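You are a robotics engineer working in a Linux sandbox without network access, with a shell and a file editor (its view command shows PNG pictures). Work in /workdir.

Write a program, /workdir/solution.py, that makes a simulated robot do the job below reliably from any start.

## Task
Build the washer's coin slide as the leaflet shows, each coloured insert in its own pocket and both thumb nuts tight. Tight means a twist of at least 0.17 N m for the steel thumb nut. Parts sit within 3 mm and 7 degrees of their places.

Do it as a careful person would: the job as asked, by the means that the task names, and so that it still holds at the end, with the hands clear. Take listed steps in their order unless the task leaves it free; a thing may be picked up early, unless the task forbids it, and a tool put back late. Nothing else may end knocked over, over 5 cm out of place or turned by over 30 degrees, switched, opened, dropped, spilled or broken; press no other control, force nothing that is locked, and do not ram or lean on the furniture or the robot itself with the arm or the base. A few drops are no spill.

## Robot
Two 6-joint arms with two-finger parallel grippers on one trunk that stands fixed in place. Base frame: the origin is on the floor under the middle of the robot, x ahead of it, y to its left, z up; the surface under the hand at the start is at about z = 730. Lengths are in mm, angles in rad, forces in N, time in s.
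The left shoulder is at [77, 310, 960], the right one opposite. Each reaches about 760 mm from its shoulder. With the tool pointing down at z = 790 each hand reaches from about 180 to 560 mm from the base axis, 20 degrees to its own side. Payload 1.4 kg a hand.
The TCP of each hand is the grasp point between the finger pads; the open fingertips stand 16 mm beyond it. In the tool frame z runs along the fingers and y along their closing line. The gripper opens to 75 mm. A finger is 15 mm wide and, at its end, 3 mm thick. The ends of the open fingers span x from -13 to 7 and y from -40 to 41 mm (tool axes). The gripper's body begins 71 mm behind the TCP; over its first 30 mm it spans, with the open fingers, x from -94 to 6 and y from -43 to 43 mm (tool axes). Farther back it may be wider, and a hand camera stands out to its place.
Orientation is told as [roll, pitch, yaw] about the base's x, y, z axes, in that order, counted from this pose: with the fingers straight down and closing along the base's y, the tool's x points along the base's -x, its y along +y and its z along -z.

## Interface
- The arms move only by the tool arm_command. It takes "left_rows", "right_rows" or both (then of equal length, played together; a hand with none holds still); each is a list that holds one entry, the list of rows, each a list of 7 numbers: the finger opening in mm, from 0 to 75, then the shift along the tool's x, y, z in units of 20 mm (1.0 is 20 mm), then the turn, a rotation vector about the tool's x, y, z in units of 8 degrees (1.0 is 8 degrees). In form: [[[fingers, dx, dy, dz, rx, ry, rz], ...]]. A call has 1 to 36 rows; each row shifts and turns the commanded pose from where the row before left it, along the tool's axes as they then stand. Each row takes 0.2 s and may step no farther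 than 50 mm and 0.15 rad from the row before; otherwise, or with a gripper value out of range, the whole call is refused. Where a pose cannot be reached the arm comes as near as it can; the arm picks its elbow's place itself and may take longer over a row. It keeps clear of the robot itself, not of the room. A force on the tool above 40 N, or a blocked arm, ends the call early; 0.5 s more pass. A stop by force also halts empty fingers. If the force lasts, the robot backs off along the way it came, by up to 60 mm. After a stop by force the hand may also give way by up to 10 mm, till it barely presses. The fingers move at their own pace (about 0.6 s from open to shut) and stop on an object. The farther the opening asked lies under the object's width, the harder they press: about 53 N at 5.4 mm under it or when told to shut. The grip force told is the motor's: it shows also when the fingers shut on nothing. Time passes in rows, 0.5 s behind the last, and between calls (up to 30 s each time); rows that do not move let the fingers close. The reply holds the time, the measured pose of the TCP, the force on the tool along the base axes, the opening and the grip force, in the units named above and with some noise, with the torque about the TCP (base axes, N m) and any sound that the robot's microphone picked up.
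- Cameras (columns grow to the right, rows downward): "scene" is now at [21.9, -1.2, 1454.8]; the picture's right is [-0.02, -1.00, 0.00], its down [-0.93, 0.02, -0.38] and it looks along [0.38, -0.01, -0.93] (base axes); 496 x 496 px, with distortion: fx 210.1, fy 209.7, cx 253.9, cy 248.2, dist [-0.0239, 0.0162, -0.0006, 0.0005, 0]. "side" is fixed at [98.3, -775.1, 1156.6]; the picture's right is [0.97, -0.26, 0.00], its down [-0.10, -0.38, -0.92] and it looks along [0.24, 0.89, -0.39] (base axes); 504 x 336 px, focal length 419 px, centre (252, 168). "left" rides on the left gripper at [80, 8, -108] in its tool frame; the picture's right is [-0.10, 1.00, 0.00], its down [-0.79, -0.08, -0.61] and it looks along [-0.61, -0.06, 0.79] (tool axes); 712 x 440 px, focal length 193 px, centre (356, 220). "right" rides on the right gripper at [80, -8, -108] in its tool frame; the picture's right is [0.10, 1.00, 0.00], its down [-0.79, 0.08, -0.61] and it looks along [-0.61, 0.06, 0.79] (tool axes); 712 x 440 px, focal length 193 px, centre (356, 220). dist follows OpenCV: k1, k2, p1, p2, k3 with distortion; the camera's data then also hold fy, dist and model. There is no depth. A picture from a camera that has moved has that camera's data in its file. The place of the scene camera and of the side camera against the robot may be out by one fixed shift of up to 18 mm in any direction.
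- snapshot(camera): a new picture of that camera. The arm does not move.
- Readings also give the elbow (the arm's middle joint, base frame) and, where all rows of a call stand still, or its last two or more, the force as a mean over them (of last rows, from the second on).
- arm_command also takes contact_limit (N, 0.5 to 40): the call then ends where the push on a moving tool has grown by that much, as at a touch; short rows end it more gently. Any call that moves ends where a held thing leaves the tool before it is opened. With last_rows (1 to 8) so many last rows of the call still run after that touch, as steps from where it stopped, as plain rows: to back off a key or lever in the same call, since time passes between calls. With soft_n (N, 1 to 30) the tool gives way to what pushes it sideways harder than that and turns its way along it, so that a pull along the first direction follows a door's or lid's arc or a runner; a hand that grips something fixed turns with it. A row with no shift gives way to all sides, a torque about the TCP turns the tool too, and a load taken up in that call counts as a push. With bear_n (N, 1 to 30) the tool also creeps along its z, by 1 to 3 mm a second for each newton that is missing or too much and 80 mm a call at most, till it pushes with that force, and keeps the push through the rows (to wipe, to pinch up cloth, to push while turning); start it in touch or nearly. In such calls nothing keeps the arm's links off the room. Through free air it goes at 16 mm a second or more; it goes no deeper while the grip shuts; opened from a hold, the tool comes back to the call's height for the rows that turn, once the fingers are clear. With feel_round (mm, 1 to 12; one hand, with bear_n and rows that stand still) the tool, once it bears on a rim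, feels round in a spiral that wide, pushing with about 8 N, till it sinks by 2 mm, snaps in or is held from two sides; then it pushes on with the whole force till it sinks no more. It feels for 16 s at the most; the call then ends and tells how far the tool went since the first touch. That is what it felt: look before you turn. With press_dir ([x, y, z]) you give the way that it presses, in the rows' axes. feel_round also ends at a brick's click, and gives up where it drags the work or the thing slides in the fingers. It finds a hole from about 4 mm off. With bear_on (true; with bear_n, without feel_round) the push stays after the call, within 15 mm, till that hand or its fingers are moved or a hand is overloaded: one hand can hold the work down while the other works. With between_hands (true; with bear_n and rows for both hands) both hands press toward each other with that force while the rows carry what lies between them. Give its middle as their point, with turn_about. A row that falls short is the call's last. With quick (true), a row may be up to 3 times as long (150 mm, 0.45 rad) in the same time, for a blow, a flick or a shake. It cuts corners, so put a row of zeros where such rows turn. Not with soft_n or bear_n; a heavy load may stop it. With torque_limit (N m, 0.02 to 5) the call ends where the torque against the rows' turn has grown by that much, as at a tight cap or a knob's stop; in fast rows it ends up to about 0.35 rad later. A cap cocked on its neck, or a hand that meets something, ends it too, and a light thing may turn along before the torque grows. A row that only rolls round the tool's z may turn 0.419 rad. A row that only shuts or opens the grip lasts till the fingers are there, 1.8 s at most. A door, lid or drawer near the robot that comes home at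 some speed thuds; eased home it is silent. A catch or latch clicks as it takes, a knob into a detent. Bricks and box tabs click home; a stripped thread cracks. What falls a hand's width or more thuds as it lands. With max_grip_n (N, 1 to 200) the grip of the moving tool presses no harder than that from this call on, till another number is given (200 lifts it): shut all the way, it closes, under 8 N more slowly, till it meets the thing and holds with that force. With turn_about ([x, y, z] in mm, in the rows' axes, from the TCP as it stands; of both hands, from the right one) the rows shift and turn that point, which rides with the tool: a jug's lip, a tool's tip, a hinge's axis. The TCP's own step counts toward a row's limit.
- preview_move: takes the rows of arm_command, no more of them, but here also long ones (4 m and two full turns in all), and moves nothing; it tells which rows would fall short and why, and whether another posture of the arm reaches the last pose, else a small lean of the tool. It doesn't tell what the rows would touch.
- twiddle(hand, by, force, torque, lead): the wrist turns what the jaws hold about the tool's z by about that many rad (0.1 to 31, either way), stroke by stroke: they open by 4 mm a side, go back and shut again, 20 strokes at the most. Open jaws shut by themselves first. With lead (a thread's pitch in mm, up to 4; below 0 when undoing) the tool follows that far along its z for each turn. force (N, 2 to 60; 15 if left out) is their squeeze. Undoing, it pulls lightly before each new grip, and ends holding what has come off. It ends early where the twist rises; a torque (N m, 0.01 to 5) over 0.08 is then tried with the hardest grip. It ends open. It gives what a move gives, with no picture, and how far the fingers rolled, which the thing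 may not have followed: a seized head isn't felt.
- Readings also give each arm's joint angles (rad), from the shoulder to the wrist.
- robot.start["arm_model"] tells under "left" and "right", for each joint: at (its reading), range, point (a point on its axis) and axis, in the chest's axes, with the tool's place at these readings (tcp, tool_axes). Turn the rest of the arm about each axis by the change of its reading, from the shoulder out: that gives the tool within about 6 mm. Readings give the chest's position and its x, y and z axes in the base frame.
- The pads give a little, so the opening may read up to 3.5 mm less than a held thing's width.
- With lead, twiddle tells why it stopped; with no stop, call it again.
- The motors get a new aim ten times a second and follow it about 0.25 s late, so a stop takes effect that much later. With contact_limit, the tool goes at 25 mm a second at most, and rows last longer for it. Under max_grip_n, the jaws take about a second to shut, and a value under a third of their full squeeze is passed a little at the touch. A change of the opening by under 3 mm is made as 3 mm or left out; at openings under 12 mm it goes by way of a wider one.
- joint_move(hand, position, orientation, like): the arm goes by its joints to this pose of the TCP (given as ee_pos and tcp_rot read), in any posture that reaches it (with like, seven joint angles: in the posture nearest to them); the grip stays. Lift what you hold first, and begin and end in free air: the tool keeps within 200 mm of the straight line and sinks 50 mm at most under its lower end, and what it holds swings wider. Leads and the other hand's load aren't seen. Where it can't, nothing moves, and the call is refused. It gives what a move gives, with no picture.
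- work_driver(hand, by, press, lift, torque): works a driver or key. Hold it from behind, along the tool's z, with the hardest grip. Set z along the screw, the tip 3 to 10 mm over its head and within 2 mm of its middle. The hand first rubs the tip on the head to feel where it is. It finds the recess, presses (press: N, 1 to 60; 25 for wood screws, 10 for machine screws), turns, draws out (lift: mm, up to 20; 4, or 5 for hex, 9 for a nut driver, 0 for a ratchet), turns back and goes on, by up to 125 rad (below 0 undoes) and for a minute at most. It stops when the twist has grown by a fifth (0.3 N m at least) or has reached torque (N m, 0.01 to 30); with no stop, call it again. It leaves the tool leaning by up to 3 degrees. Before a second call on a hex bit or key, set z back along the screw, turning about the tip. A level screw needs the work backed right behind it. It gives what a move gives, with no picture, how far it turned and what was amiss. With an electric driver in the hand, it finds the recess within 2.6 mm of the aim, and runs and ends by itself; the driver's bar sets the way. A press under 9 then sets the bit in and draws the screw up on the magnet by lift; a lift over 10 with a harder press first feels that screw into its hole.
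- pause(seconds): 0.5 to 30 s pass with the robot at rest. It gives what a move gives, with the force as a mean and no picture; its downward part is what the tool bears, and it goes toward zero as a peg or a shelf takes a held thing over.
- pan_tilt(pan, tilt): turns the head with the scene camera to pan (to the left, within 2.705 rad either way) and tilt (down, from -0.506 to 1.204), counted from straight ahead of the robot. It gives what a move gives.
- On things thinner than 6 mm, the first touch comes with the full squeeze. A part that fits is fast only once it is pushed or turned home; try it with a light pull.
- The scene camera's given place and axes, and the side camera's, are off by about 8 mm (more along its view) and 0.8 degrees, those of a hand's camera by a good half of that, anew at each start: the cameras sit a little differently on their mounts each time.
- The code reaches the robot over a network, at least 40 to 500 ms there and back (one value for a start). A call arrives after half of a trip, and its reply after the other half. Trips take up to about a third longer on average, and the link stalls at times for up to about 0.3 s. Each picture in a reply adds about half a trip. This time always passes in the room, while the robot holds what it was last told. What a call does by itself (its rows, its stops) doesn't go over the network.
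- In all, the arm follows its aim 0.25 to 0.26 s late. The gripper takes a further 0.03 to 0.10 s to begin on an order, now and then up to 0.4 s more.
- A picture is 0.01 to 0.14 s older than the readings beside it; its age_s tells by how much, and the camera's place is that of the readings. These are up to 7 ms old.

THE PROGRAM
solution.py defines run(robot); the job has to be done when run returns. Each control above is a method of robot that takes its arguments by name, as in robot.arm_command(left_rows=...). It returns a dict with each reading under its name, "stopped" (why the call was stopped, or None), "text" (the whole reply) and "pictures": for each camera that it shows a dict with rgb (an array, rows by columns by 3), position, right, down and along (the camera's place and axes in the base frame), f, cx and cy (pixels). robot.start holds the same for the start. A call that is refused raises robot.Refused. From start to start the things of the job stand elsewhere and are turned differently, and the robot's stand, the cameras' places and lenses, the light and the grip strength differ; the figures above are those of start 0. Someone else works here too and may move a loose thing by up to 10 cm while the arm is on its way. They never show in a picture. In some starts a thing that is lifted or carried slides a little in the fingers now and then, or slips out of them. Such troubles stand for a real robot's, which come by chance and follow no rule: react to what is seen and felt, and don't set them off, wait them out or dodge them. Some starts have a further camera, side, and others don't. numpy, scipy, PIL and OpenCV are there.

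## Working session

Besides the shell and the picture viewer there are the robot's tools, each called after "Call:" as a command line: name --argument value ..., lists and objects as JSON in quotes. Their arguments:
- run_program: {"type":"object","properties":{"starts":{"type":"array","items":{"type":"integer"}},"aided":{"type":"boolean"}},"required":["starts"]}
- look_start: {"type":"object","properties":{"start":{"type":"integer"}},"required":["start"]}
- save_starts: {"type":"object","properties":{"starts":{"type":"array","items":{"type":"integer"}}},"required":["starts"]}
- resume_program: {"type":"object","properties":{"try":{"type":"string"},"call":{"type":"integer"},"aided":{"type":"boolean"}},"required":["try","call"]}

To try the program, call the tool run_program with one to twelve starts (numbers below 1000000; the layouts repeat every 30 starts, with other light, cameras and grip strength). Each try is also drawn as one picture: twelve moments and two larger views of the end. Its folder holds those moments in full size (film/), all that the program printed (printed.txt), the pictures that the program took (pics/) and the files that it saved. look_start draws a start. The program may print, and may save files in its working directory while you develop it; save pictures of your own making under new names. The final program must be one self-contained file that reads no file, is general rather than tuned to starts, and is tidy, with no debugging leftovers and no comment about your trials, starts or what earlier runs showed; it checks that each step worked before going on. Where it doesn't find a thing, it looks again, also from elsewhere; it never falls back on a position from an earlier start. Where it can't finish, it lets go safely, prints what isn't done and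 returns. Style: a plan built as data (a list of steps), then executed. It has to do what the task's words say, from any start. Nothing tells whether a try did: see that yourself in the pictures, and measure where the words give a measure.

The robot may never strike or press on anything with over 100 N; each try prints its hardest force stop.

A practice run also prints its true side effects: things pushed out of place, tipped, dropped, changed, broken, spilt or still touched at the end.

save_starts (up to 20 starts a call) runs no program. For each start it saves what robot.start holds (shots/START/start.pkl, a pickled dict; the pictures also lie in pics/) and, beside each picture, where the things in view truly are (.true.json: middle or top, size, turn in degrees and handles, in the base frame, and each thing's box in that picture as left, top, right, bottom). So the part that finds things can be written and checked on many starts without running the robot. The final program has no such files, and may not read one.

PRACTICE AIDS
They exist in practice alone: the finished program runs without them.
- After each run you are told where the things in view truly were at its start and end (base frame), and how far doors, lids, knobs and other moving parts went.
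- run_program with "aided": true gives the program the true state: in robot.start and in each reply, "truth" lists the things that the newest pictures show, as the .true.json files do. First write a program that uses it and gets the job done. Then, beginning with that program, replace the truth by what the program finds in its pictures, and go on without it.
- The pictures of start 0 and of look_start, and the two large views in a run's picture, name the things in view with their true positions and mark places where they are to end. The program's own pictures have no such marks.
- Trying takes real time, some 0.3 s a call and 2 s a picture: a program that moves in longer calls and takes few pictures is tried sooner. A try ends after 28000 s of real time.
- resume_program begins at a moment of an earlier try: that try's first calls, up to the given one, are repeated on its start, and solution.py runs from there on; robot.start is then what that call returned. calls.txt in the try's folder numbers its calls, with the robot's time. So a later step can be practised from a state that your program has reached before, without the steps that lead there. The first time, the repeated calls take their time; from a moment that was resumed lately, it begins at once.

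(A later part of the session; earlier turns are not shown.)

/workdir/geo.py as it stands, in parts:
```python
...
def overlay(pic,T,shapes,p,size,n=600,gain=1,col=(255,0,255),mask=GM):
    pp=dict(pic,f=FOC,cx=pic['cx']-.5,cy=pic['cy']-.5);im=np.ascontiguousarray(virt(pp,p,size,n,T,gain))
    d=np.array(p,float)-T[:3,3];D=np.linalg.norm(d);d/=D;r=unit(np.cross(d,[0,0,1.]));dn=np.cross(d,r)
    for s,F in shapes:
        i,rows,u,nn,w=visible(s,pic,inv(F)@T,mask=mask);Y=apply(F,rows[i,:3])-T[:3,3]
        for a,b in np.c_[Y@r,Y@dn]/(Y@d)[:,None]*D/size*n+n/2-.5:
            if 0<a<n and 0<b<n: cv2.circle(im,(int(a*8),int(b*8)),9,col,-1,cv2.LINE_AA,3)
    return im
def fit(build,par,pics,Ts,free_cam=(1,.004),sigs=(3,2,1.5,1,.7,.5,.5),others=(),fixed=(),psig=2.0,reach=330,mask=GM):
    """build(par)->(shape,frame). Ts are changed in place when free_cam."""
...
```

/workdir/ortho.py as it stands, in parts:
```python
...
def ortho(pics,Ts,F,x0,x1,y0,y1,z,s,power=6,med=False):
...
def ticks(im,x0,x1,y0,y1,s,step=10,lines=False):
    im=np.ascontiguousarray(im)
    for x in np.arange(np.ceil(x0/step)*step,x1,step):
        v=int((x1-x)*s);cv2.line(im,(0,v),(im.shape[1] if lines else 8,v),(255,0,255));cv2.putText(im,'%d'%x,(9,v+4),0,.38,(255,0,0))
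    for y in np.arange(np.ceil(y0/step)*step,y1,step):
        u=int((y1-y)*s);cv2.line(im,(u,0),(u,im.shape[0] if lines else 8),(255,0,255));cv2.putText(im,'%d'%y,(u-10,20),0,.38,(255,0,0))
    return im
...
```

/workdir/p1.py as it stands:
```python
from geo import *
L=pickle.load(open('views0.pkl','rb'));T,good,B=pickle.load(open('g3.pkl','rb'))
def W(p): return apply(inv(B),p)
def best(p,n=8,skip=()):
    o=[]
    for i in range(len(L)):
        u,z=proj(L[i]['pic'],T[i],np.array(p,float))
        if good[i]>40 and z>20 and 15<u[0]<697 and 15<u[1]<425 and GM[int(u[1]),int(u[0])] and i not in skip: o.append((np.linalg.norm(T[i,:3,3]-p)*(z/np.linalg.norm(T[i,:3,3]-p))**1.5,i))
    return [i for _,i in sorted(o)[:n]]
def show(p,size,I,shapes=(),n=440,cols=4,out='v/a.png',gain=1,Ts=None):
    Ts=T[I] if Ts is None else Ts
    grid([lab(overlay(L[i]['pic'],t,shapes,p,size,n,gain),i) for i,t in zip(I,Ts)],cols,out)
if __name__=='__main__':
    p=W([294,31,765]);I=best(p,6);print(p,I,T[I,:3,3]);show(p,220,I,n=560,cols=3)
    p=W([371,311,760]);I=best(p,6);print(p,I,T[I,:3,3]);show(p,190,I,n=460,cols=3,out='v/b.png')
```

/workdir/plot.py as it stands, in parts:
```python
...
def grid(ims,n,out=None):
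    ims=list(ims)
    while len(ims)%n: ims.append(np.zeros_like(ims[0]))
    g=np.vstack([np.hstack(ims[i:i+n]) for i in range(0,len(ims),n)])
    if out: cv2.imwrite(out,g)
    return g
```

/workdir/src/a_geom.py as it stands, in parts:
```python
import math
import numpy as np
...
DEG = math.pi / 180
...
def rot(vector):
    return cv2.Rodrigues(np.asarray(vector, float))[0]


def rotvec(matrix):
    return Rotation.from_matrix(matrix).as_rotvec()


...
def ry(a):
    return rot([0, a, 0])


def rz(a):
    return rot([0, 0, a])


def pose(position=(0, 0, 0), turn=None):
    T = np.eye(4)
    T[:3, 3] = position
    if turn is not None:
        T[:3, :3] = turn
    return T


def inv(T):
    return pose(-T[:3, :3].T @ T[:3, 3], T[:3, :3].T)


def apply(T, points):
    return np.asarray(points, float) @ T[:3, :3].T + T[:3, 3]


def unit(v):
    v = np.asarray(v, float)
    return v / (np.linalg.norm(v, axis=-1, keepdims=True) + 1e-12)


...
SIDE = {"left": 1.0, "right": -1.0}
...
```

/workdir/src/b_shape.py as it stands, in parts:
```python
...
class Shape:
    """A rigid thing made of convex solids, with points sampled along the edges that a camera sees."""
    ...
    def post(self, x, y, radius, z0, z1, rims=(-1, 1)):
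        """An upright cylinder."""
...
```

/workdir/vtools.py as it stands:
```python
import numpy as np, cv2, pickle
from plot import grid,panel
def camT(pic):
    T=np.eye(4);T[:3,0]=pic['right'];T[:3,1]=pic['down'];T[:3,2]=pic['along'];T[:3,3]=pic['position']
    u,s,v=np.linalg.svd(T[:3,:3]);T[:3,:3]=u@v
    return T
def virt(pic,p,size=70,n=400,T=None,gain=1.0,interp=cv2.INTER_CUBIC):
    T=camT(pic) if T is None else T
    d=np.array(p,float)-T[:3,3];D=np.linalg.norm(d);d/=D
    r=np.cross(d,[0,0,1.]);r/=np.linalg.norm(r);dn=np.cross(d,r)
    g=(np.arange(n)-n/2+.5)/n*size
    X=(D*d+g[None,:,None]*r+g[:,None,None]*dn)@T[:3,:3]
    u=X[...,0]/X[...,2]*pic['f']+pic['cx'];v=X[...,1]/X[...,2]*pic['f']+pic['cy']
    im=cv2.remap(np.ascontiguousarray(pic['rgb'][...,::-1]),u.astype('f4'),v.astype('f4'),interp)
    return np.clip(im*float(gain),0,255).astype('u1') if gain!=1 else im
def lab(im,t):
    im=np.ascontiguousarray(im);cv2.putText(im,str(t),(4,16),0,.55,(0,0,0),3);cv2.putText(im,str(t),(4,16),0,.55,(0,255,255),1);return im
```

```bash
cd /workdir && cat > p6.py <<'EOF'
from p1 import *
import h1
def G(p): return type('P',(),p)
par=pickle.load(open('hpar.pkl','rb'));par={k:v*.9945 for k,v in par.items()};par.update(ox=0,oy=0,yaw=0,by0=-355)
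def build(p): return h1.build(dict(p,ry0=p['sy0']))
I=[0,1,2,3,5,7,8,10,26,27,29,30,47,58,64,44,25,31,12]
fit(build,par,[L[i]['pic'] for i in I],T[I].copy(),free_cam=(.3,.001),fixed=['oz','ox','oy','yaw','ry0'],psig=1,sigs=(1.5,1,.7,.5,.5))
def spring(p):
    g=G(p);return Shape(1.5).post(0,0,g.r,-g.l,g.l),pose([g.x,g.y,g.z],rz(g.a/20)@ry(math.pi/2))
c=W([485,254,748]);I=best(c,8);fit(spring,dict(x=c[0],y=c[1],z=8,a=(-21+5.8)*DEG*20,r=8,l=22),[L[i]['pic'] for i in I],T[I].copy(),None,sigs=(1.5,1,1,.7,.5))
T1,X1,_=pickle.load(open('g1.pkl','rb'));A=T[0]@inv(np.c_[T1[0][:,:3],np.r_[T1[0][:3,3]*.99446,1]]);X=apply(A,X1*.99446)
m=(X[:,0]>150)&(X[:,0]<400)&(abs(X[:,1])<260)&(X[:,2]>0)&(X[:,2]<300);P=X[m];w=np.ones(len(P),bool)
for t in(30,10,5,3,2,2):
    M=np.c_[P[:,1:],np.ones(len(P))];k=np.linalg.lstsq(M[w],P[w,0],rcond=None)[0];w=abs(M@k-P[:,0])<t
print('leaflet plane',k,w.sum(),np.arctan(k[:2])/DEG,P[w].min(0),P[w].max(0))
a=math.atan(k[1]);F=pose([k[2],0,0],rz(-math.atan(k[0]))@ry(a-math.pi/2));b=(-40,340,-260,260)
I=[i for i in range(len(L)) if good[i]>60 and i not in(6,7,60)]
A=ticks(ortho([L[i]['pic'] for i in(2,7,29,27,3,8)],T[[2,7,29,27,3,8]],F,*b,0,1.5,2),*b,1.5,20)
b=(-400,560,-800,760);Bm=ticks(ortho([L[i]['pic'] for i in I],T[I],np.eye(4),*b,-10,.6,4),*b,.6,100)
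cv2.imwrite('v/a.png',np.hstack([A[:570],Bm[:570]]))
ims=[]
for c,I in(([483,384,739],(12,17,19,15,16,14,11)),([355,182,758],best(W([355,182,758]),7))):
    ims+=[lab(overlay(L[i]['pic'],T[i],[],W(c),28,220,1.),i) for i in I]
grid(ims,7,'v/b.png')
EOF
python p6.py
```

```text
edge med 0.25 px, <0.5: 0.76, n=17594
bx0=-229.83(0.10) bx1=109.36(0.07) by0=-354.89(0.19) by1=304.24(0.25) gx0=-61.97(0.03) gx1=61.88(0.04) gy0=-138.91(0.07) gy1=109.12(0.07) gz=7.82(0.06) sx=49.06(0.03) sy0=-126.01(0.07) sy1=100.68(0.06) fz=20.02(0.06) wy=92.42(0.06) wz=45.85(0.09) px=38.63(0.03) py0=-30.04(0.04) py1=29.98(0.03) pr=2.92(0.01) pz=44.94(0.08) tx=40.02(0.03) tr=6.81(0.02) tz=46.43(0.08) ur=2.89(0.02) uz=63.22(0.10) ky=27.52(0.05) kx=6.26(0.04) kw=5.78(0.05) kz=28.54(0.12) e0=9.14(0.03) e1=29.06(0.04) ey0=52.02(0.05) ey1=86.11(0.06) ex=1.35(0.03) ew=3.02(0.03) ez=26.87(0.09) rx0=30.39(0.03) rx1=36.61(0.03) ry1=-51.38(0.06) rz=28.98(0.07)
edge med 0.20 px, <0.5: 0.83, n=700
x=-15.05(0.06) y=206.97(0.03) z=8.15(0.05) a=-5.24(0.04) r=7.62(0.03) l=21.59(0.06)
leaflet plane [ -0.04   0.58 167.48] 621 [-2.02 29.99] [ 169.25 -230.48    2.14] [312.25 183.81 252.47]
```

View /workdir/v/a.png

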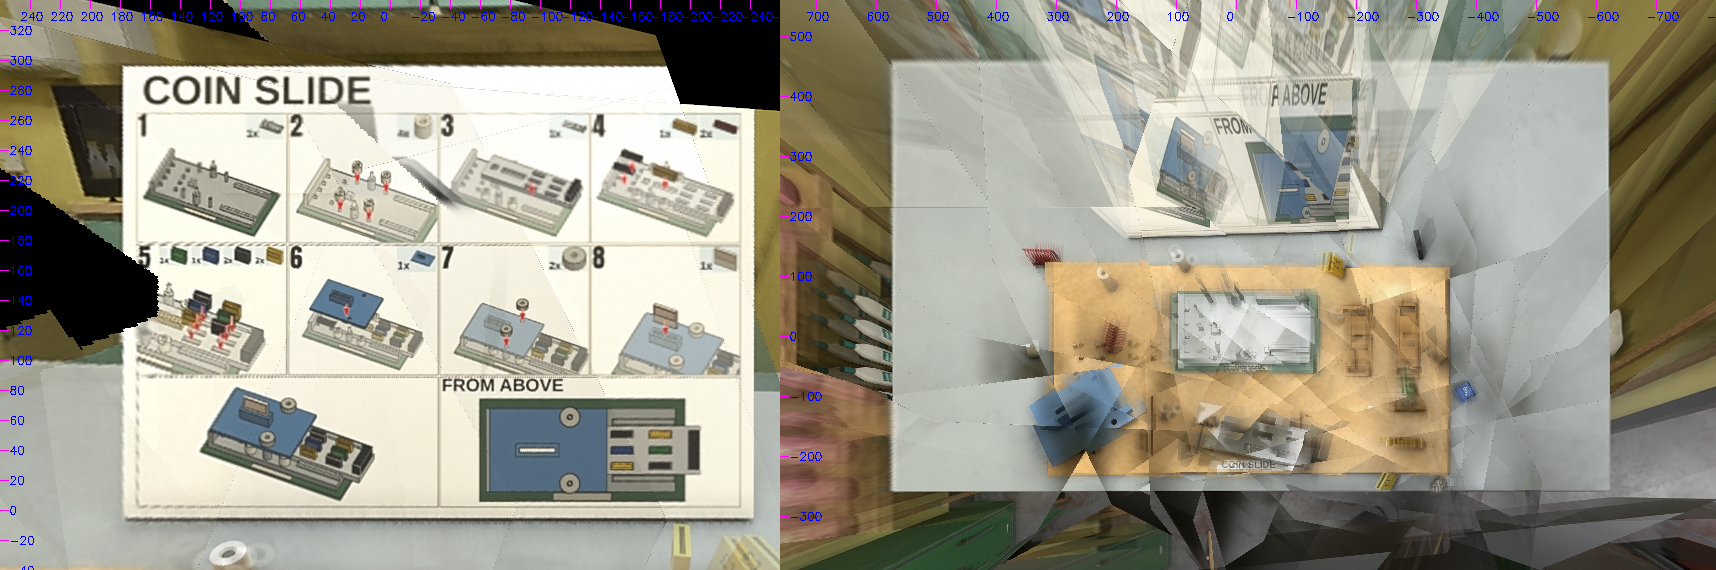

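View /workdir/v/b.png

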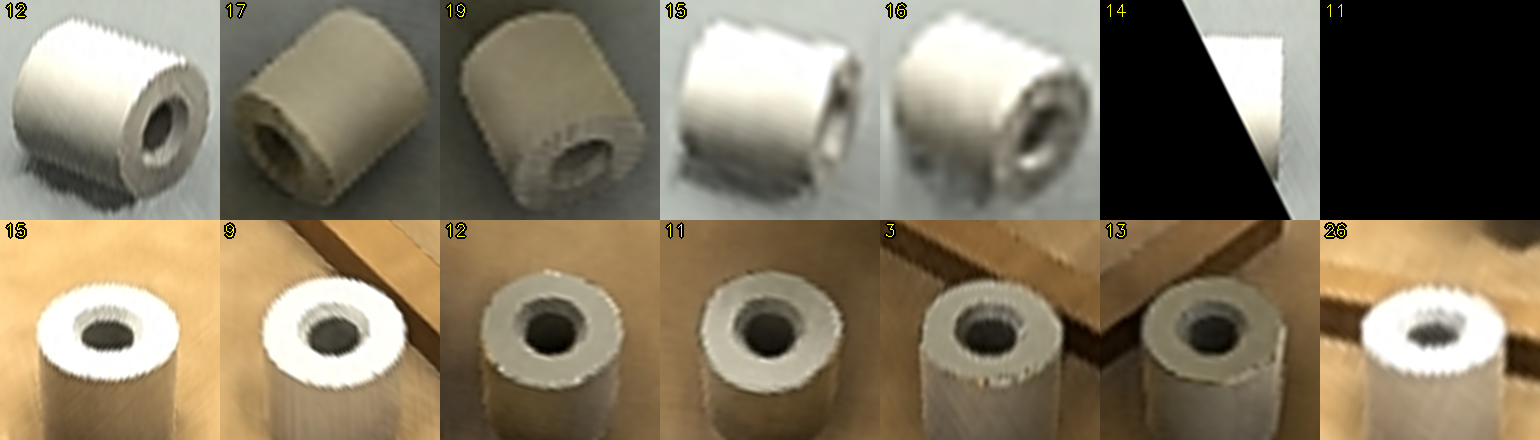

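```bash
cd /workdir
cat > src/b_shape.py <<'EOF'


# ---------------------------------------------------------------- shapes and their edges

FACES = 12


def rectangle(x0, x1, y0, y1):
    return np.array([[x0, y0], [x1, y0], [x1, y1], [x0, y1]], float)


def circle(x, y, radius, count):
    a = (np.arange(count) + 0.5) * 2 * math.pi / count
    return np.c_[x + radius * np.cos(a), y + radius * np.sin(a)]


def raised(outline, z):
    return np.c_[outline, np.full(len(outline), z)]


class Shape:
    """A rigid thing made of convex solids, with points sampled along the edges that a camera sees.

    A row of edges holds: point, tangent, length of edge per point, depth of its recess, two face normals."""

    def __init__(self, spacing):
        self.spacing = spacing
        self.solids = []
        self.edges = np.zeros((0, 14))
        self.posts = np.zeros((0, 6))

    def steps(self, length, least=1):
        count = max(least, int(length / self.spacing + 0.77))
        return (np.arange(count)[:, None] + 0.5) / count

    def line(self, a, b, normal, other):
        length = np.linalg.norm(b - a)
        t = self.steps(length)
        rest = np.r_[(b - a) / length, length / len(t), 0, normal, other]
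        self.edges = np.vstack([self.edges, np.c_[a + t * (b - a), np.tile(rest, (len(t), 1))]])

    def solid(self, low, high, edges=("low", "high", "side")):
        """The convex solid between two outlines."""
        corners, count = np.vstack([low, high]), len(low)
        middle = corners.mean(0)
        cap = np.cross(low[1] - low[0], low[2] - low[1])
        normals = unit(np.vstack([np.cross(np.roll(low, -1, 0) - low, high - low), cap, cap]))
        points = np.vstack([low, low[0], high[0]])
        normals *= np.sign(((points - middle) * normals).sum(1))[:, None]
        planes = np.c_[normals, -(normals * points).sum(1)]
        self.solids.append((planes, corners, middle, np.linalg.norm(corners - middle, axis=1).max()))
        for i, j in zip(range(count), np.roll(range(count), -1)):
            if "low" in edges:
                self.line(low[i], low[j], normals[i], normals[count])
            if "high" in edges:
                self.line(high[i], high[j], normals[i], normals[count + 1])
            if "side" in edges:
                self.line(low[j], high[j], normals[i], normals[j])
        return self

    def box(self, x0, x1, y0, y1, z0, z1, chamfer=0.0, **options):
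        """A box, whose foot may be chamfered."""
        outline, c = rectangle(x0, x1, y0, y1), chamfer
        if c:
            self.solid(raised(rectangle(x0 + c, x1 - c, y0 + c, y1 - c), z0), raised(outline, z0 + c),
                       ("low", "side"))
        return self.solid(raised(outline, z0 + c), raised(outline, z1), **options)

    def rim(self, x0, x1, y0, y1, z):
        """The outline of a pocket or a label in a level face."""
        points = raised(rectangle(x0, x1, y0, y1), z)
        for a, b in zip(points, np.roll(points, -1, 0)):
            self.line(a, b, UP, UP)
        return self

    def ring(self, x, y, radius, z, facing=1.0, outer=False, recess=0.0):
        count = len(self.steps(2 * math.pi * radius, 12))
        out, normal = raised(circle(0, 0, 1, count), 0), np.tile(facing * UP, (count, 1))
        sizes = np.tile([2 * math.pi * radius / count, recess], (count, 1))
        rows = np.c_[[x, y, z] + radius * out, np.cross(UP, out), sizes, normal, out if outer else normal]
        self.edges = np.vstack([self.edges, rows])
        return self

    def post(self, x, y, radius, z0, z1):
        """An upright cylinder."""
        outline = circle(x, y, radius, FACES)
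        self.solid(raised(outline, z0), raised(outline, z1), ())
        t = self.steps(z1 - z0).ravel()
        rows = [[x, y, z0 + s * (z1 - z0), radius, side, (z1 - z0) / len(t)] for s in t for side in (-1, 1)]
        self.posts = np.vstack([self.posts, rows])
        return self.ring(x, y, radius, z0, -1, outer=True).ring(x, y, radius, z1, 1, outer=True)

    def corners(self):
        return np.vstack([solid[1] for solid in self.solids])

    def seen_from(self, eye):
        """Point, tangent and length of each bit of edge that the shape shows to the eye."""
        e, p = self.edges, self.posts
        to_eye = unit(eye - e[:, :3])
        e = e[np.maximum((to_eye * e[:, 8:11]).sum(1), (to_eye * e[:, 11:14]).sum(1)) > 0.05]
        away = eye[:2] - p[:, :2]
        ratio = np.minimum(p[:, 3] / (np.hypot(*away.T) + 1e-9), 1)
        a = np.arctan2(away[:, 1], away[:, 0]) + p[:, 4] * np.arccos(ratio)
        flanks = np.c_[p[:, :3] + p[:, 3:4] * np.c_[np.cos(a), np.sin(a), 0 * a],
                       np.tile(UP, (len(p), 1)), p[:, 5]][ratio < 0.8]
        tested = np.vstack([e[:, :3] + e[:, 7:8] * e[:, 8:11], flanks[:, :3]])
        return np.vstack([e[:, :7], flanks])[~self.hides(tested, eye, -0.25)]

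    def hides(self, points, eye, grow):
        """Which of the points lie behind or inside the shape, seen from the eye."""
        hidden = np.zeros(len(points), bool)
        rays = points - eye
        lengths = (rays * rays).sum(1) + 1e-9
        for planes, _, middle, reach in self.solids:
            offset = middle - eye
            along = rays @ offset
            share = np.clip(along / lengths, 0, 1)
            gap = offset @ offset - share * (2 * along - share * lengths)
            near = np.flatnonzero(gap < (reach + 2 * max(grow, 0)) ** 2)
            if len(near):
                a = points[near] @ planes[:, :3].T + planes[:, 3] - grow
                b = planes[:, :3] @ eye + planes[:, 3] - grow
                t = a / np.where(a == b, 1e-9, a - b)
                enter = np.where(a > 0, np.where(b < 0, t, 2), 0).max(1)
                leave = np.where((a <= 0) & (b > 0), t, 1).min(1)
                hidden[near[enter < leave]] = True
        return hidden

    def holds(self, points, grow):
        """Which of the points (..., 3) lie inside the shape."""
        return np.any([(points @ planes[:, :3].T + planes[:, 3]).max(-1) < grow
                       for planes, _, _, _ in self.solids], 0)
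EOF
sed -i 's/^TOOL_DOWN = .*/UP = np.array([0.0, 0.0, 1.0])\n&/' src/a_geom.py
cat >> src/a_geom.py <<'EOF'
EOF
python - <<'EOF'
s=open('/workdir/src/a_geom.py').read()
s=s.replace('''def unit(v):''','''def nudged(T, twist, pivot):
    """T shifted by twist[:3] and turned by twist[3:] about the pivot."""
    turn = rot(twist[3:])
    return pose(turn @ (T[:3, 3] - pivot) + pivot + twist[:3], turn @ T[:3, :3])


def twist_between(T, T0, pivot):
    """The twist about the pivot that takes T0 to T."""
    D = T @ inv(T0)
    return np.r_[apply(D, pivot) - pivot, rotvec(D[:3, :3])]


def unit(v):''')
open('/workdir/src/a_geom.py','w').write(s)
EOF
cat > src/c_models.py <<'EOF'


# ---------------------------------------------------------------- the work place
# The work frame has its origin on the board, midway between the two studs; x points away from the robot.

BOARD_HEIGHT = 740.0
TABLE_Z, FLOOR_Z = -10.0, 20.0
BOARD = (-230.0, 110.0, -355.0, 305.0)
TABLE = (-257.0, 460.0, -620.0, 580.0)
PLINTH = (-62.0, 62.0, -139.0, 109.0)
HOUSING = (-49.0, 49.0, -126.0, 100.6)
PINS = [(38.6, 30.0), (38.6, -30.0), (-38.6, 30.0), (-38.6, -30.0)]
STUDS = [(40.0, 0.0), (-40.0, 0.0)]
PILLAR_TOP, STUD_TOP = 46.4, 63.3
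HOLDER = (-121.8, -290.3)


def fixture_shape():
    """The board with its wooden rests, and the housing on its green plinth."""
    shape = Shape(6.0).box(*BOARD, TABLE_Z, 0).rim(-225.1, -211.0, -85.2, 35.0, 0)
    shape.spacing = 3.5
    for y in (-210.2, -290.2):
        shape.box(-69.6, 49.8, y - 18.8, y + 18.8, 0, 7.8)
        for x in (-60, -10, 40):
            shape.rim(x - 4.8, x + 4.8, y - 13.8, y + 13.8, 7.8)
    shape.box(HOLDER[0] - 9.1, HOLDER[0] + 9.1, HOLDER[1] - 28.1, HOLDER[1] + 28.1, 0, 11.6)
    for x0, x1, y in ((-195, -105, 141.8), (-195, -105, 239.8), (-200, -133.2, 33.0), (-200, -133.2, -107.1)):
        shape.box(x0, x1, y - 3.8, y + 3.8, 0, 7.6)
    shape.box(*PLINTH, 0, 7.9).rim(-60.3, -51.0, -50.2, 20.1, 7.9).box(*HOUSING, 7.9, FLOOR_Z)
    shape.box(-49, 49, 92.4, 100.6, FLOOR_Z, 46.0).box(-6.2, 6.2, 21.7, 33.3, FLOOR_Z, 28.8)
    for side in (-1, 1):
        shape.box(*sorted((side * 30.4, side * 36.6)), -126.0, -51.4, FLOOR_Z, 29.0)
    shape.spacing = 2.5
    for x, y in PINS:
        shape.post(x, y, 2.9, FLOOR_Z, 45.0)
    for x, y in STUDS:
        shape.post(x, y, 6.85, FLOOR_Z, PILLAR_TOP).post(x, y, 2.9, PILLAR_TOP, STUD_TOP)
    for x, y in product((-29.1, -9.2, 9.2, 29.1), (52.0, 86.1)):
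        shape.box(x - 1.3, x + 1.3, y - 3, y + 3, FLOOR_Z, 27.0)
    for x, y in product((-44.0, -24.0), (143.0, 177.0, 228.0, 262.0)):
        shape.box(x - 1.3, x + 1.3, y - 3, y + 3, 0, 7.3)
    return shape


FIXTURE = fixture_shape()

# ---------------------------------------------------------------- the gripper

# Along a finger: z, x of its back edge, x of its front face, thickness.
FINGER = np.array([[16, -5.0, 5.9, 2.7], [12, -9.2, 5.8, 3.5], [4, -16.3, 6.0, 4.9], [-6, -23.7, 5.5, 7.0],
                   [-18, -36.0, 6.2, 10.2], [-32, -57.0, 6.2, 16.2], [-44, -77.0, 6.0, 21.7],
                   [-54, -92.0, 7.0, 24.2], [-71, -94.0, 7.0, 25.0]])
FULL_OPENING = 75.0
CAMERA_MOUNT = {"left": pose([80.92, 8.28, -107.58], rot([-0.4969, -0.5476, 1.6012])),
                "right": pose([79.86, -7.46, -107.56], rot([-0.5341, -0.4838, 1.4144]))}


def finger_section(row, side, opening):
    z, back, front, thickness = row
    return raised(rectangle(back, front, side * opening / 2, side * (opening / 2 + thickness)), z)


@lru_cache(maxsize=None)
def gripper_shape(opening):
    """What the gripper hides from its camera, with the outline of its fingers as edges."""
    shape = Shape(2.0).box(-94, 10, -48, 48, -101, -60, edges=()).box(-84, -4, -38, 38, -220, -101, edges=())
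    for side in (-1, 1):
        sections = [finger_section(row, side, opening) for row in FINGER]
        for low, high in zip(sections, sections[1:]):
            shape.solid(low, high, ())
        outline = [s[2] for s in sections[6::-1]] + [sections[0][1]]
        outline += [s[0] for s in sections[:5]] if opening > 40 else []
        for a, b in zip(outline, outline[1:]):
            shape.line(a, b, unit([1, 0, -1]), unit([1, 0, -1]))
    return shape


@lru_cache(maxsize=None)
def gripper_points(opening):
    """Points over the gripper and its camera: x, y, z and the level of the terrain that each has to clear."""
    points = []
    for z in (16, 12, 8, 3, -3, -10, -19, -30, -42, -54, -68):
        back, front, thickness = (np.interp(-z, -FINGER[:, 0], FINGER[:, k]) for k in (1, 2, 3))
        level = 0 if z > -15 else 1
        across = np.linspace(back - 1, front + 0.5, 2 + int((front - back) / (7 + 8 * level)))
        for x, y, side in product(across, (0.8, thickness), (-1, 1)):
            points.append([x, side * (opening / 2 + y), z, level])
    for x, y, z in product((-94, -69, -44, -19, 6), (-43, -15, 15, 43), (-71, -101)):
        points.append([x, y, z, 2])
    for (x, y), z in product(circle(-44, 0, 40, 8), (-130, -165, -200)):
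        points.append([x, y, z, 2])
    for x, y, z in product((70, 87, 104), (-20, 0, 20), (-100, -130)):
        points.append([x + (4 if z < -110 else 0), y, z + (x > 100) * -8, 2])
    points += [[x, 0, -120, 2] for x in (25, 48)]
    return np.array(points)


# ---------------------------------------------------------------- heights, for keeping clear of things

GROUND_CORNER, GROUND_CELLS = np.array([-720.0, -800.0]), (1200, 1600)
SIDE_MARGINS, HEIGHT_MARGINS = (1, 4, 10), np.array([0.8, 3.0, 6.0])


def cells(points):
    i = np.clip((points[..., 0] - GROUND_CORNER[0]).astype(np.int32), 0, GROUND_CELLS[0] - 1)
    return i, np.clip((points[..., 1] - GROUND_CORNER[1]).astype(np.int32), 0, GROUND_CELLS[1] - 1)


def stamp(heights, shape, T):
    """Raises a map of heights (1 mm cells) to the top of the shape."""
    for planes, corners, _, _ in shape.solids:
        corners, planes = apply(T, corners), planes @ inv(T)
        (i0, j0), (i1, j1) = cells(corners.min(0) - 1), cells(corners.max(0) + 2)
        x = (np.arange(i0, i1) + GROUND_CORNER[0] + 0.5)[:, None].astype(np.float32)
        y = (np.arange(j0, j1) + GROUND_CORNER[1] + 0.5)[None, :].astype(np.float32)
        top, bottom = np.full((i1 - i0, j1 - j0), corners[:, 2].max(), np.float32), corners[:, 2].min()
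        for a, b, c, d in planes:
            level = -(a * x + b * y + d - 0.3 * math.hypot(a, b)) / (c if abs(c) > 1e-4 else 1e-4)
            top, bottom = (top, np.maximum(bottom, level)) if c <= -1e-4 else (np.minimum(top, level), bottom)
        patch = heights[i0:i1, j0:j1]
        np.maximum(patch, np.where(top >= bottom, top, TABLE_Z), out=patch, casting="unsafe")
    return heights


def height_map(bodies, start=None):
    heights = np.full(GROUND_CELLS, TABLE_Z, np.float32) if start is None else start.copy()
    for shape, T in bodies:
        stamp(heights, shape, T)
    return heights


class Terrain:
    """A map of heights, widened by a few margins."""

    def __init__(self, heights):
        self.heights = heights
        self.levels = np.stack([cv2.dilate(heights, cv2.getStructuringElement(cv2.MORPH_ELLIPSE, (2 * m + 1,) * 2))
                                for m in SIDE_MARGINS])

    def depth(self, poses, points, wider=0):
        """How far the points, carried by each of the poses, would have to rise to be clear."""
        poses, own = poses.astype(np.float32), points[:, 3].astype(int)
        placed = points[:, :3].astype(np.float32) @ poses[..., :3, :3].swapaxes(-1, -2) + poses[..., None, :3, 3]
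        i, j = cells(placed)
        return (self.levels[np.minimum(own + wider, 2), i, j] + HEIGHT_MARGINS[own] - placed[..., 2]).max(-1)


def deck_shape():
    """The robot's own deck, mast and shoulders, in the base frame."""
    shape = Shape(50.0).box(-160, 155, -445, 445, 700, 852, edges=()).box(-160, 60, -70, 70, 700, 1400, edges=())
    for y in (-300, 300):
        shape.box(-20, 125, y - 65, y + 65, 700, 1000, edges=())
    return shape


def leaflet_shape():
    """The leaning sheet; its frame stands on the table, under the middle of its lower edge."""
    outline = rectangle(-2, 170, -212, 212)
    return Shape(50.0).solid(raised(outline, 0), raised(rectangle(148, 170, -212, 212), 268), ())


DECK, LEAFLET = deck_shape(), leaflet_shape()
EOF
cat > src/d_vision.py <<'EOF'


# ---------------------------------------------------------------- pictures

class Picture:
    """A picture with the pose of its camera: as told by the robot, and as worked out in the work frame."""

    def __init__(self, data):
        self.rgb = np.ascontiguousarray(data["rgb"])
        self.focal = np.array([data["f"], data.get("fy", data["f"])], float)
        self.centre = np.array([data["cx"], data["cy"]]) - 0.5
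        self.distortion = data.get("dist")
        u, _, v = np.linalg.svd(np.column_stack([data["right"], data["down"], data["along"]]))
        self.told = pose(data["position"], u @ v)
        self.pose = self.told
        self.free = np.ones(self.rgb.shape[:2], np.uint8)

    def pixels(self, local):
        """Where points given in the camera's own axes show."""
        flat = local[..., :2] / np.maximum(local[..., 2:], 1.0)
        if self.distortion is not None:
            r2 = np.minimum((flat * flat).sum(-1, keepdims=True), 3.0)
            flat = flat * (1 + self.distortion[0] * r2 + self.distortion[1] * r2 * r2)
        return flat * self.focal + self.centre

    def project(self, points):
        return self.pixels((points - self.pose[:3, 3]) @ self.pose[:3, :3])

    def shows(self, pixels):
        return pick(self.free, pixels, cv2.INTER_NEAREST) > 0

    def mask(self, shape, T, margin):
        """Rules out the part of the picture that a shape, at T in the camera's axes, fills."""
        self.free = np.zeros_like(self.free)
        self.free[3:-3, 3:-3] = 1
        for _, corners, middle, _ in shape.solids:
            outline = cv2.convexHull(np.round(self.pixels(front_of(apply(T, corners)))).astype(np.int32))
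            cv2.fillConvexPoly(self.free, outline, 0)
            cv2.polylines(self.free, [outline], True, 0, 2 * margin + 1)


def front_of(local, nearest=8.0):
    """Corners of a convex solid, cut off just before the camera's plane."""
    ahead, behind = local[local[:, 2] >= nearest], local[local[:, 2] < nearest]
    cuts = [a + (b - a) * (a[2] - nearest) / (a[2] - b[2]) for a in ahead for b in behind]
    return np.vstack([ahead] + cuts)


def pick(image, pixels, interpolation=cv2.INTER_LINEAR):
    """The image's values at pixels (..., 2); zero outside it."""
    flat = np.asarray(pixels, np.float32).reshape(-1, 2)
    padded = np.zeros((len(flat) // 256 + 1, 256, 2), np.float32)
    padded.reshape(-1, 2)[:len(flat)] = flat
    values = np.concatenate([cv2.remap(image, padded[i:i + 16384], None, interpolation)
                             for i in range(0, len(padded), 16384)])
    return values.reshape((-1,) + image.shape[2:])[:len(flat)].reshape(np.shape(pixels)[:-1] + image.shape[2:])


class Outline:
    """The bits of a body's edges that one picture shows."""

    def __init__(self, picture, shape, T, others=(), reach=np.inf):
        eye = picture.pose[:3, 3]
        rows = shape.seen_from(apply(inv(T), eye))
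        points = apply(T, rows[:, :3])
        keep = picture.shows(picture.project(points)) & (np.linalg.norm(points - eye, axis=1) < reach)
        for other, place in others:
            back = inv(place)
            keep[keep] = ~other.hides(apply(back, points[keep]), apply(back, eye), 0.7)
        self.picture, self.rows, self.share = picture, rows[keep], keep.mean()

    def measure(self, T, pivot, spread):
        """Looks for the edges near where they should be.

        Gives the pixels that each bit moves per unit of a twist of the body, how far off it is, its weight,
        and the length of edge that it stands for."""
        picture, camera = self.picture, self.picture.pose
        points = apply(T, self.rows[:, :3])
        local = (points - camera[:3, 3]) @ camera[:3, :3]
        pixels = picture.pixels(local)
        along = (picture.pixels(local + 0.1 * self.rows[:, 3:6] @ T[:3, :3].T @ camera[:3, :3]) - pixels) * 10
        extent = np.minimum(1.0, np.linalg.norm(along, axis=1) * self.rows[:, 6] / 2.5)
        along = unit(along)
        normal = np.c_[-along[:, 1], along[:, 0]]
        offset, strength = nearest_edge(picture.rgb, pixels, normal, along, spread)
        depth = np.maximum(local[:, 2:], 1.0)
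        slope = np.c_[normal, -(normal * local[:, :2]).sum(1, keepdims=True) / depth] * picture.focal[0] / depth
        slope = slope @ camera[:3, :3].T
        weight = extent * np.minimum(strength / 20, 1) / (1 + (offset / (1.5 * spread)) ** 2) ** 2
        return np.c_[slope, np.cross(points - pivot, slope)], offset, weight, extent


def nearest_edge(rgb, pixels, normal, along, spread):
    """Offset along the normal, and strength, of the likeliest step in colour near each pixel."""
    reach = math.ceil(max(2.5, 2.5 * spread))
    offsets = np.arange(-reach - 1, reach + 1.1, 0.5)
    line = pixels[:, None] + offsets[:, None] * normal[:, None]
    profile = sum(pick(rgb, line + s * along[:, None], cv2.INTER_CUBIC).astype(np.float32) for s in (-0.9, 0, 0.9))
    step = np.linalg.norm(profile[:, 2:] - profile[:, :-2], axis=2) / 3
    middle, offsets = step[:, 1:-1], offsets[2:-2]
    peak = (middle > step[:, 2:]) & (middle >= step[:, :-2]) & (middle > 5)
    score = peak * np.sqrt(middle) * np.exp(-0.5 * (offsets / (1.3 * spread)) ** 2)
    rows, best = np.arange(len(pixels)), score.argmax(1)
    a, b, c = step[rows, best], step[rows, best + 1], step[rows, best + 2]
    found = score[rows, best] > 0
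    return found * (offsets[best] + 0.25 * (a - c) / np.minimum(a - 2 * b + c, -1e-6)), found * b


EDGE_NOISE = 0.9


def edge_equations(sightings, pivot, spread):
    """Normal equations of a twist that all the (outline, pose) pairs share, and the share of edge that fits."""
    J, offset, weight, extent = (np.concatenate(x) for x in
                                 zip(*(outline.measure(T, pivot, spread) for outline, T in sightings)))
    weighted = J.T * weight / max(EDGE_NOISE, spread) ** 2
    return weighted @ J, weighted @ offset, weight.sum() / (extent.sum() + 1e-9)


def spreads(widest):
    """Search widths in pixels, narrowing from the widest."""
    return [s for s in (8, 6, 4.5, 3.3, 2.4, 1.7, 1.2) if s <= widest] + [0.9, 0.6, 0.6]


def align_camera(picture, bodies, others, doubt):
    """Moves the picture's camera so that the bodies' edges fit; doubt is the covariance of its present pose."""
    start, pivot, prior = picture.pose, picture.pose[:3, 3].copy(), np.linalg.inv(doubt)
    widest = 2 * picture.focal[0] * math.sqrt(np.trace(doubt[:3, :3]) / 200 ** 2 + np.trace(doubt[3:, 3:]))
    for k, spread in enumerate(spreads(max(widest, 1.7))):
        if k == 0 or (k % 3 == 0 and spread > 1):
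            sightings = [(Outline(picture, shape, T, others + [b for b in bodies if b[0] is not shape], 480), T)
                         for shape, T in bodies]
        H, b, fit = edge_equations(sightings, pivot, spread)
        step = np.linalg.solve(H + prior, -b - prior @ twist_between(picture.pose, start, pivot))
        picture.pose = nudged(picture.pose, step, pivot)
    return H, -b - H @ step, fit


def climb(score, spread, rounds=14, count=300):
    """Random search for the vector that scores best, from zero, first within about the given spread."""
    random = np.random.default_rng(0)
    mean, root = np.zeros(len(spread)), np.diag(spread)
    for _ in range(rounds):
        tried = mean + random.standard_normal((count, len(spread))) @ root.T
        scores = score(tried)
        elite = tried[np.argsort(-scores)[:count // 8]]
        root = np.linalg.cholesky(0.75 * np.cov(elite.T) + 0.25 * root @ root.T)
        mean = elite.mean(0)
    return mean, scores.max()


def twisted(points, twists, pivot):
    """The points under each of the twists."""
    turns = Rotation.from_rotvec(twists[:, 3:]).as_matrix().astype(np.float32)
    return (points - pivot).astype(np.float32) @ turns.swapaxes(1, 2) + (pivot + twists[:, None, :3]).astype(np.float32)


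# ---------------------------------------------------------------- finding the board

def inside(points, bounds, margin=0.0):
    x, y = points[..., 0], points[..., 1]
    return (x > bounds[0] + margin) & (x < bounds[1] - margin) & (y > bounds[2] + margin) & (y < bounds[3] - margin)


def board_pattern():
    """Points on the table, the board and the housing, with how warm and how green each should look."""
    coarse = np.array(list(product(np.arange(-251, 160, 17.0), np.arange(-436, 390, 17.0), [0.0])))
    fine = np.array(list(product(np.arange(-75, 76, 10.0), np.arange(-152, 125, 10.0), [7.9])))
    points = np.vstack([coarse[~inside(coarse, PLINTH, -15)], fine])
    board, plinth, steel = inside(points, BOARD), inside(points, PLINTH), inside(points, HOUSING)
    points[:, 2] = np.select([steel, plinth, board], [FLOOR_Z, 7.9, 0], TABLE_Z)
    return points, np.c_[board & ~plinth, plinth & ~steel].astype(np.float32)


def match_board(picture, twists):
    """How well the colours of the board's pattern, under each twist of the work frame, agree with the picture."""
    if not hasattr(picture, "tints"):
        r, g, b = np.log(cv2.GaussianBlur(picture.rgb.astype(np.float32), (0, 0), 1.5) + 12).transpose(2, 0, 1)
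        picture.tints = np.dstack([r - b, np.maximum(g - r - np.median(g - r), 0), picture.free.astype(np.float32)])
    points, expected = board_pattern()
    seen = pick(picture.tints, picture.project(twisted(points, twists, np.zeros(3))))
    weight = seen[..., 2:] / (seen[..., 2:].sum(1, keepdims=True) + 1e-6)
    a, b = (x - (weight * x).sum(1, keepdims=True) for x in (seen[..., :2], expected))
    agreement = (weight * a * b).sum(1) / np.sqrt((weight * a * a).sum(1) * (weight * b * b).sum(1) + 1e-9)
    return agreement @ [0.7, 0.3] * np.minimum(seen[..., 2].mean(1) * 5, 1)


def locate_board(picture):
    """Pose of the work frame in the base frame, from the head's picture, and how well it agrees."""
    picture.pose = pose([-480, 0, -BOARD_HEIGHT]) @ picture.told
    grid = np.array(list(product(range(-200, 201, 25), range(-350, 351, 25), [0], [0], [0], (-0.2, 0, 0.2))), float)
    best = grid[np.concatenate([match_board(picture, part) for part in np.array_split(grid, 6)]).argmax()]
    level = np.eye(6)[[0, 1, 5]]
    step, agreement = climb(lambda v: match_board(picture, best + v @ level), [15, 15, 0.08], 8, 120)
    return pose([480, 0, BOARD_HEIGHT]) @ nudged(np.eye(4), best + step @ level, np.zeros(3)), agreement


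def rough_camera_pose(picture, doubt):
    """Brings a hand camera's pose near enough for the edges to be fitted."""
    start, root = picture.pose, np.linalg.cholesky(doubt)
    lever = np.eye(6)
    lever[:3, 3:] = np.cross(np.eye(3), -start[:3, 3]).T

    def score(v):
        return match_board(picture, -v @ (lever @ root).T) - 0.001 * (v * v).sum(1)

    best, agreement = climb(score, np.ones(6), 16, 200)
    picture.pose = inv(nudged(np.eye(4), -lever @ root @ best, np.zeros(3))) @ start
    return agreement


def locate_fingers(pictures, mount, opening):
    """Where the camera truly sits on the gripper, from the still outline of the fingers in several pictures."""
    blend = copy.copy(pictures[0])
    grey = np.mean([p.rgb.mean(2) for p in pictures], 0)
    blend.rgb = np.repeat(np.sqrt(255 * grey).astype(np.uint8)[..., None], 3, 2)
    blend.pose, blend.free = mount, np.ones_like(blend.free)
    outline = Outline(blend, gripper_shape(opening), np.eye(4))
    outline.rows = gripper_shape(opening).edges[:, :7]
    points, pivot = outline.rows[:, :3], mount[:3, 3]
    along = unit(blend.project(points + outline.rows[:, 3:6]) - blend.project(points))
    outward = np.c_[along[:, 1], -along[:, 0]] * -np.sign(points[:, 1:2])
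    tips = np.where(points[:, 2] > 11, 3.0, 1.0)
    spread, found = np.r_[[5.0] * 3, [0.008] * 3], np.zeros(6)
    for blur, share in ((3.0, 1.0), (1.0, 0.3)):
        image = cv2.GaussianBlur(np.log(grey + 5).astype(np.float32), (0, 0), blur)

        def score(v):
            pixels = blend.project(twisted(points, -found - v, pivot))
            contrast = pick(image, pixels + blur * outward) - pick(image, pixels - blur * outward)
            return contrast @ tips / tips.sum() - 0.002 * (((found + v) / spread) ** 2).sum(1)

        found = found + climb(score, share * spread)[0]
    blend.pose, prior = nudged(mount, found, pivot), np.diag(spread ** -2)
    for width in spreads(1.2):
        H, b, fit = edge_equations([(outline, np.eye(4))], pivot, width)
        step = np.linalg.solve(H + prior, -b - prior @ twist_between(blend.pose, mount, pivot))
        blend.pose = nudged(blend.pose, step, pivot)
    return twist_between(blend.pose, mount, pivot), H, fit
EOF
sed -i 's/^import math$/import copy\nimport math\nfrom functools import lru_cache\nfrom itertools import product\n/' src/a_geom.py && head -12 src/a_geom.py
cat > lib.py <<'EOF'
import glob,pickle,json,time,sys,os
for f in sorted(glob.glob('/workdir/src/[a-w]_*.py')): exec(compile(open(f).read(),f,'exec'))
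from vtools import lab,grid,panel
np.set_printoptions(precision=2,suppress=True,linewidth=200)
def truth0(s): return json.load(open(glob.glob(f'/workdir/shots/{s}/pics/*scene*.true.json')[0]))['things']
def true_fixture(th):
    p=[t for t in th if t['name']=='price plate'][0];R=rz((p['yaw']+90)*DEG)
    return pose(np.r_[p['centre'][:2],740]-R@[*HOLDER,0],R)
def zoomed(pic,bodies,p,size,n=400,gain=1.,cols=((255,0,255),(0,255,0),(255,255,0),(0,0,255))):
    T=pic.pose;d=np.array(p,float)-T[:3,3];D=np.linalg.norm(d);d/=D;r=unit(np.cross(d,[0,0,1.]));dn=np.cross(d,r)
    g=(np.arange(n)-n/2+.5)/n*size;X=T[:3,3]+D*d+g[None,:,None]*r+g[:,None,None]*dn
    im=np.ascontiguousarray(np.clip(pick(pic.rgb,pic.project(X),cv2.INTER_CUBIC)[...,::-1]*gain,0,255).astype('u1'))
    for k,(s,F) in enumerate(bodies):
        Y=apply(F,Outline(pic,s,F,[b for j,b in enumerate(bodies) if j!=k]).rows[:,:3])-T[:3,3]
        for a,b in np.c_[Y@r,Y@dn]/np.maximum(Y@d,1)[:,None]*D/size*n+n/2-.5:
            if 0<a<n and 0<b<n: cv2.circle(im,(int(a*8),int(b*8)),8,cols[k%len(cols)],-1,cv2.LINE_AA,3)
    return im
def whole(pic,bodies,s=1.):
    im=np.ascontiguousarray(pic.rgb[...,::-1]).copy();im[pic.free==0]=im[pic.free==0]//2+60;im=cv2.resize(im,None,fx=s,fy=s,interpolation=cv2.INTER_CUBIC)
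    for sh,F in bodies:
        for a,b in (pic.project(apply(F,Outline(pic,sh,F).rows[:,:3]))+.5)*s-.5: cv2.circle(im,(int(a*8),int(b*8)),4,(255,0,255),-1,cv2.LINE_AA,3)
    return im
EOF
cat > t1.py <<'EOF'
from lib import *
for s in range(30):
    st=pickle.load(open(f'shots/{s}/start.pkl','rb'));t=time.time();p=Picture(st['pictures']['scene']);B,ag=locate_board(p);t=time.time()-t
    F=true_fixture(truth0(s));e=twist_between(B,F,F[:3,3]);o=''
    for h in SIDE:
        tw,H,fit=locate_fingers([Picture(st['pictures'][h])],CAMERA_MOUNT[h],75.);o+=' %s %s %.2f'%(tw[:3].round(1),(tw[3:]/DEG).round(1),fit)
    print(s,e[:2].round(),round(e[5]/DEG,1),'%.2f %.1fs'%(ag,t),o)
EOF
python t1.py
```

```text
import copy
import math
from functools import lru_cache
from itertools import product

import numpy as np
import cv2
from scipy.spatial.transform import Rotation

# ---------------------------------------------------------------- poses

DEG = math.pi / 180
0 [-6. 10.] 0.5 0.46 1.1s  [-1.2 -4.7  1.3] [-0.2  0.3  0.2] 0.84 [ 3.9 -2.3  2.6] [ 0.4  0.2 -0.2] 0.81
1 [ 8. 14.] -1.0 0.42 1.0s  [-7.2  2.9  3.8] [-0.1  0.2 -0. ] 0.77 [ 1.1 -0.8  3.3] [-0.2  0.7  0.2] 0.74
2 [-1.  9.] -0.7 0.50 1.2s  [-3.9  5.  11.3] [-0.3  0.4 -0. ] 0.81 [ 3.7 -4.9 -6.8] [-0.1  0.1  0.2] 0.87
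3 [10.  3.] -0.5 0.44 1.2s  [3.8 3.6 2.9] [-0.4  0.6  0.1] 0.72 [ 4.2  0.4 -0.9] [-0.3  0.1  0.2] 0.85
4 [ -2. -10.] 0.2 0.43 1.1s  [4.3 2.4 0.8] [ 0.2  0.5 -0.2] 0.74 [-4.9 -0.2  1.3] [-0.  -0.1  0. ] 0.86
5 [ 2. -4.] -0.7 0.39 1.4s  [-5.  -0.6 -1.1] [ 0.4 -0.1 -0.4] 0.84 [-3.2  4.5  8.5] [ 0.1  0.3 -0.1] 0.76
6 [-12.  -3.] -0.6 0.52 1.3s  [-6.1  0.4  5. ] [ 0.1  0.4 -0. ] 0.75 [ 3.5 -2.7  2.6] [-0.3  0.1  0.1] 0.84
7 [3. 3.] -0.6 0.41 1.3s  [-0.4 -0.8  4.9] [-0.3 -0.2  0.2] 0.83 [-4.8  3.1  5.2] [ 0.2 -0.1 -0.2] 0.86
8 [ 10. -10.] 0.5 0.48 1.5s  [4.4 7.2 2.6] [-0.1  0.2 -0.1] 0.69 [3.7 0.7 2.8] [-0.   0.2  0.1] 0.77
9 [ -6. -18.] 0.2 0.45 1.3s  [-5.6 -0.2  6.7] [ 0.   0.1 -0. ] 0.73 [-2.4  4.9  6.7] [-0.1  0.1 -0.1] 0.78
10 [ 1. 14.] -0.5 0.37 1.0s  [-4.1 -0.7  8. ] [-0.3  0.4  0.2] 0.80 [ 4.2 -1.7 -5.4] [0.  0.1 0. ] 0.83
11 [-3.  1.] 0.8 0.50 0.9s  [-5.  -3.2 10.3] [ 0.2  0.7 -0. ] 0.75 [2.2 4.5 9.8] [ 0.1  0.4 -0.1] 0.74
12 [ 5. 12.] 0.2 0.42 1.0s  [-1.  -5.3  9.5] [0.  0.  0.1] 0.84 [ 3.1 -2.2  0. ] [ 0.1 -0.1 -0. ] 0.84
13 [-2. 19.] 0.1 0.53 1.2s  [-1.9  3.3  5.1] [ 0.1  0.  -0.2] 0.82 [-0.8  3.1 -0.8] [-0.2  0.1  0. ] 0.83
14 [17. -6.] 0.7 0.50 1.2s  [-4.   2.   3.7] [-0.1  0.8 -0. ] 0.67 [-1.2  1.8  3.9] [-0.3  0.1  0.1] 0.79
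15 [18.  2.] -1.4 0.48 1.3s  [-8.7  1.2 14.9] [-0.2  0.4  0.1] 0.74 [2.8 4.  4. ] [-0.1  0.3  0.1] 0.68
16 [12. -2.] -0.8 0.50 1.4s  [-1.1 -0.7 -0.8] [ 0.1  0.3 -0. ] 0.79 [-4.9  0.2  7.5] [-0.2  0.3  0.1] 0.80
17 [12. 16.] 0.7 0.48 1.3s  [-4.  -2.3  6.5] [-0.4  0.1  0.3] 0.79 [-1.   1.8  0.2] [ 0.2 -0.1 -0.3] 0.81
18 [-3. -4.] -0.3 0.48 1.4s  [ 4.   3.4 -2.6] [ 0.1  0.4 -0.1] 0.76 [ 6.8 -3.7 -3.2] [0.1 0.7 0.1] 0.72
19 [-6. 10.] -1.6 0.40 1.3s  [ 0.3 -4.3  2.9] [ 0.2 -0.1  0.1] 0.84 [2.3 2.3 7.3] [ 0.   0.2 -0. ] 0.79
20 [-7. 10.] -0.3 0.50 1.4s  [-0.5  1.5 -0.4] [-0.4  0.2  0.2] 0.84 [-3.3  1.6  8.4] [-0.1  0.3  0. ] 0.73
21 [0. 6.] 0.4 0.50 1.3s  [-2.2 -6.6  2.1] [0.2 0.2 0.1] 0.82 [ 4.  -4.   1.9] [-0.2  0.1  0.2] 0.80
22 [23.  5.] 1.2 0.39 1.4s  [ 3.2 -0.4  2.3] [ 0.1  0.1 -0.1] 0.78 [-2.1  3.1  4.3] [ 0.1  0.1 -0.1] 0.85
23 [0. 7.] -0.1 0.52 1.3s  [-0.  -2.3 -6.1] [-0.   0.2  0.1] 0.86 [-5.2 -5.1  9. ] [-0.6 -0.2  0.5] 0.85
24 [-28.  -4.] -1.5 0.48 1.4s  [0.3 2.3 2.8] [-0.1  0.5 -0. ] 0.79 [-4.6  4.2 -1.1] [-0.6  0.1  0.3] 0.80
25 [ -1. -11.] 0.4 0.41 1.3s  [-4.  -1.4  6.8] [ 0.1  0.2 -0. ] 0.76 [-0.1  0.8  2.2] [ 0.   0.3 -0.1] 0.74
26 [ 2. 16.] 0.1 0.44 1.4s  [ 1.2 -1.5 -3.4] [-0.1  0.4  0.1] 0.73 [-7.8  0.3 13.5] [-0.1 -0.   0. ] 0.80
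27 [ 6. -7.] 0.9 0.52 1.3s  [-7.2  1.5  2. ] [-0.   0.3 -0.1] 0.82 [-5.7 -2.1  1.4] [-0.1  0.4  0.1] 0.77
28 [  1. -10.] -0.5 0.47 1.4s  [-2.3 -1.2  1.6] [-0.   0.3  0. ] 0.86 [-0.1 -1.4  4.3] [ 0.3 -0.1 -0.1] 0.87
29 [-15.   6.] -1.0 0.39 1.1s  [ 6.6 -2.7 -5.4] [-0.3  0.   0.3] 0.80 [ 2.   0.9 -3.1] [-0.1  0.5  0.1] 0.75
```

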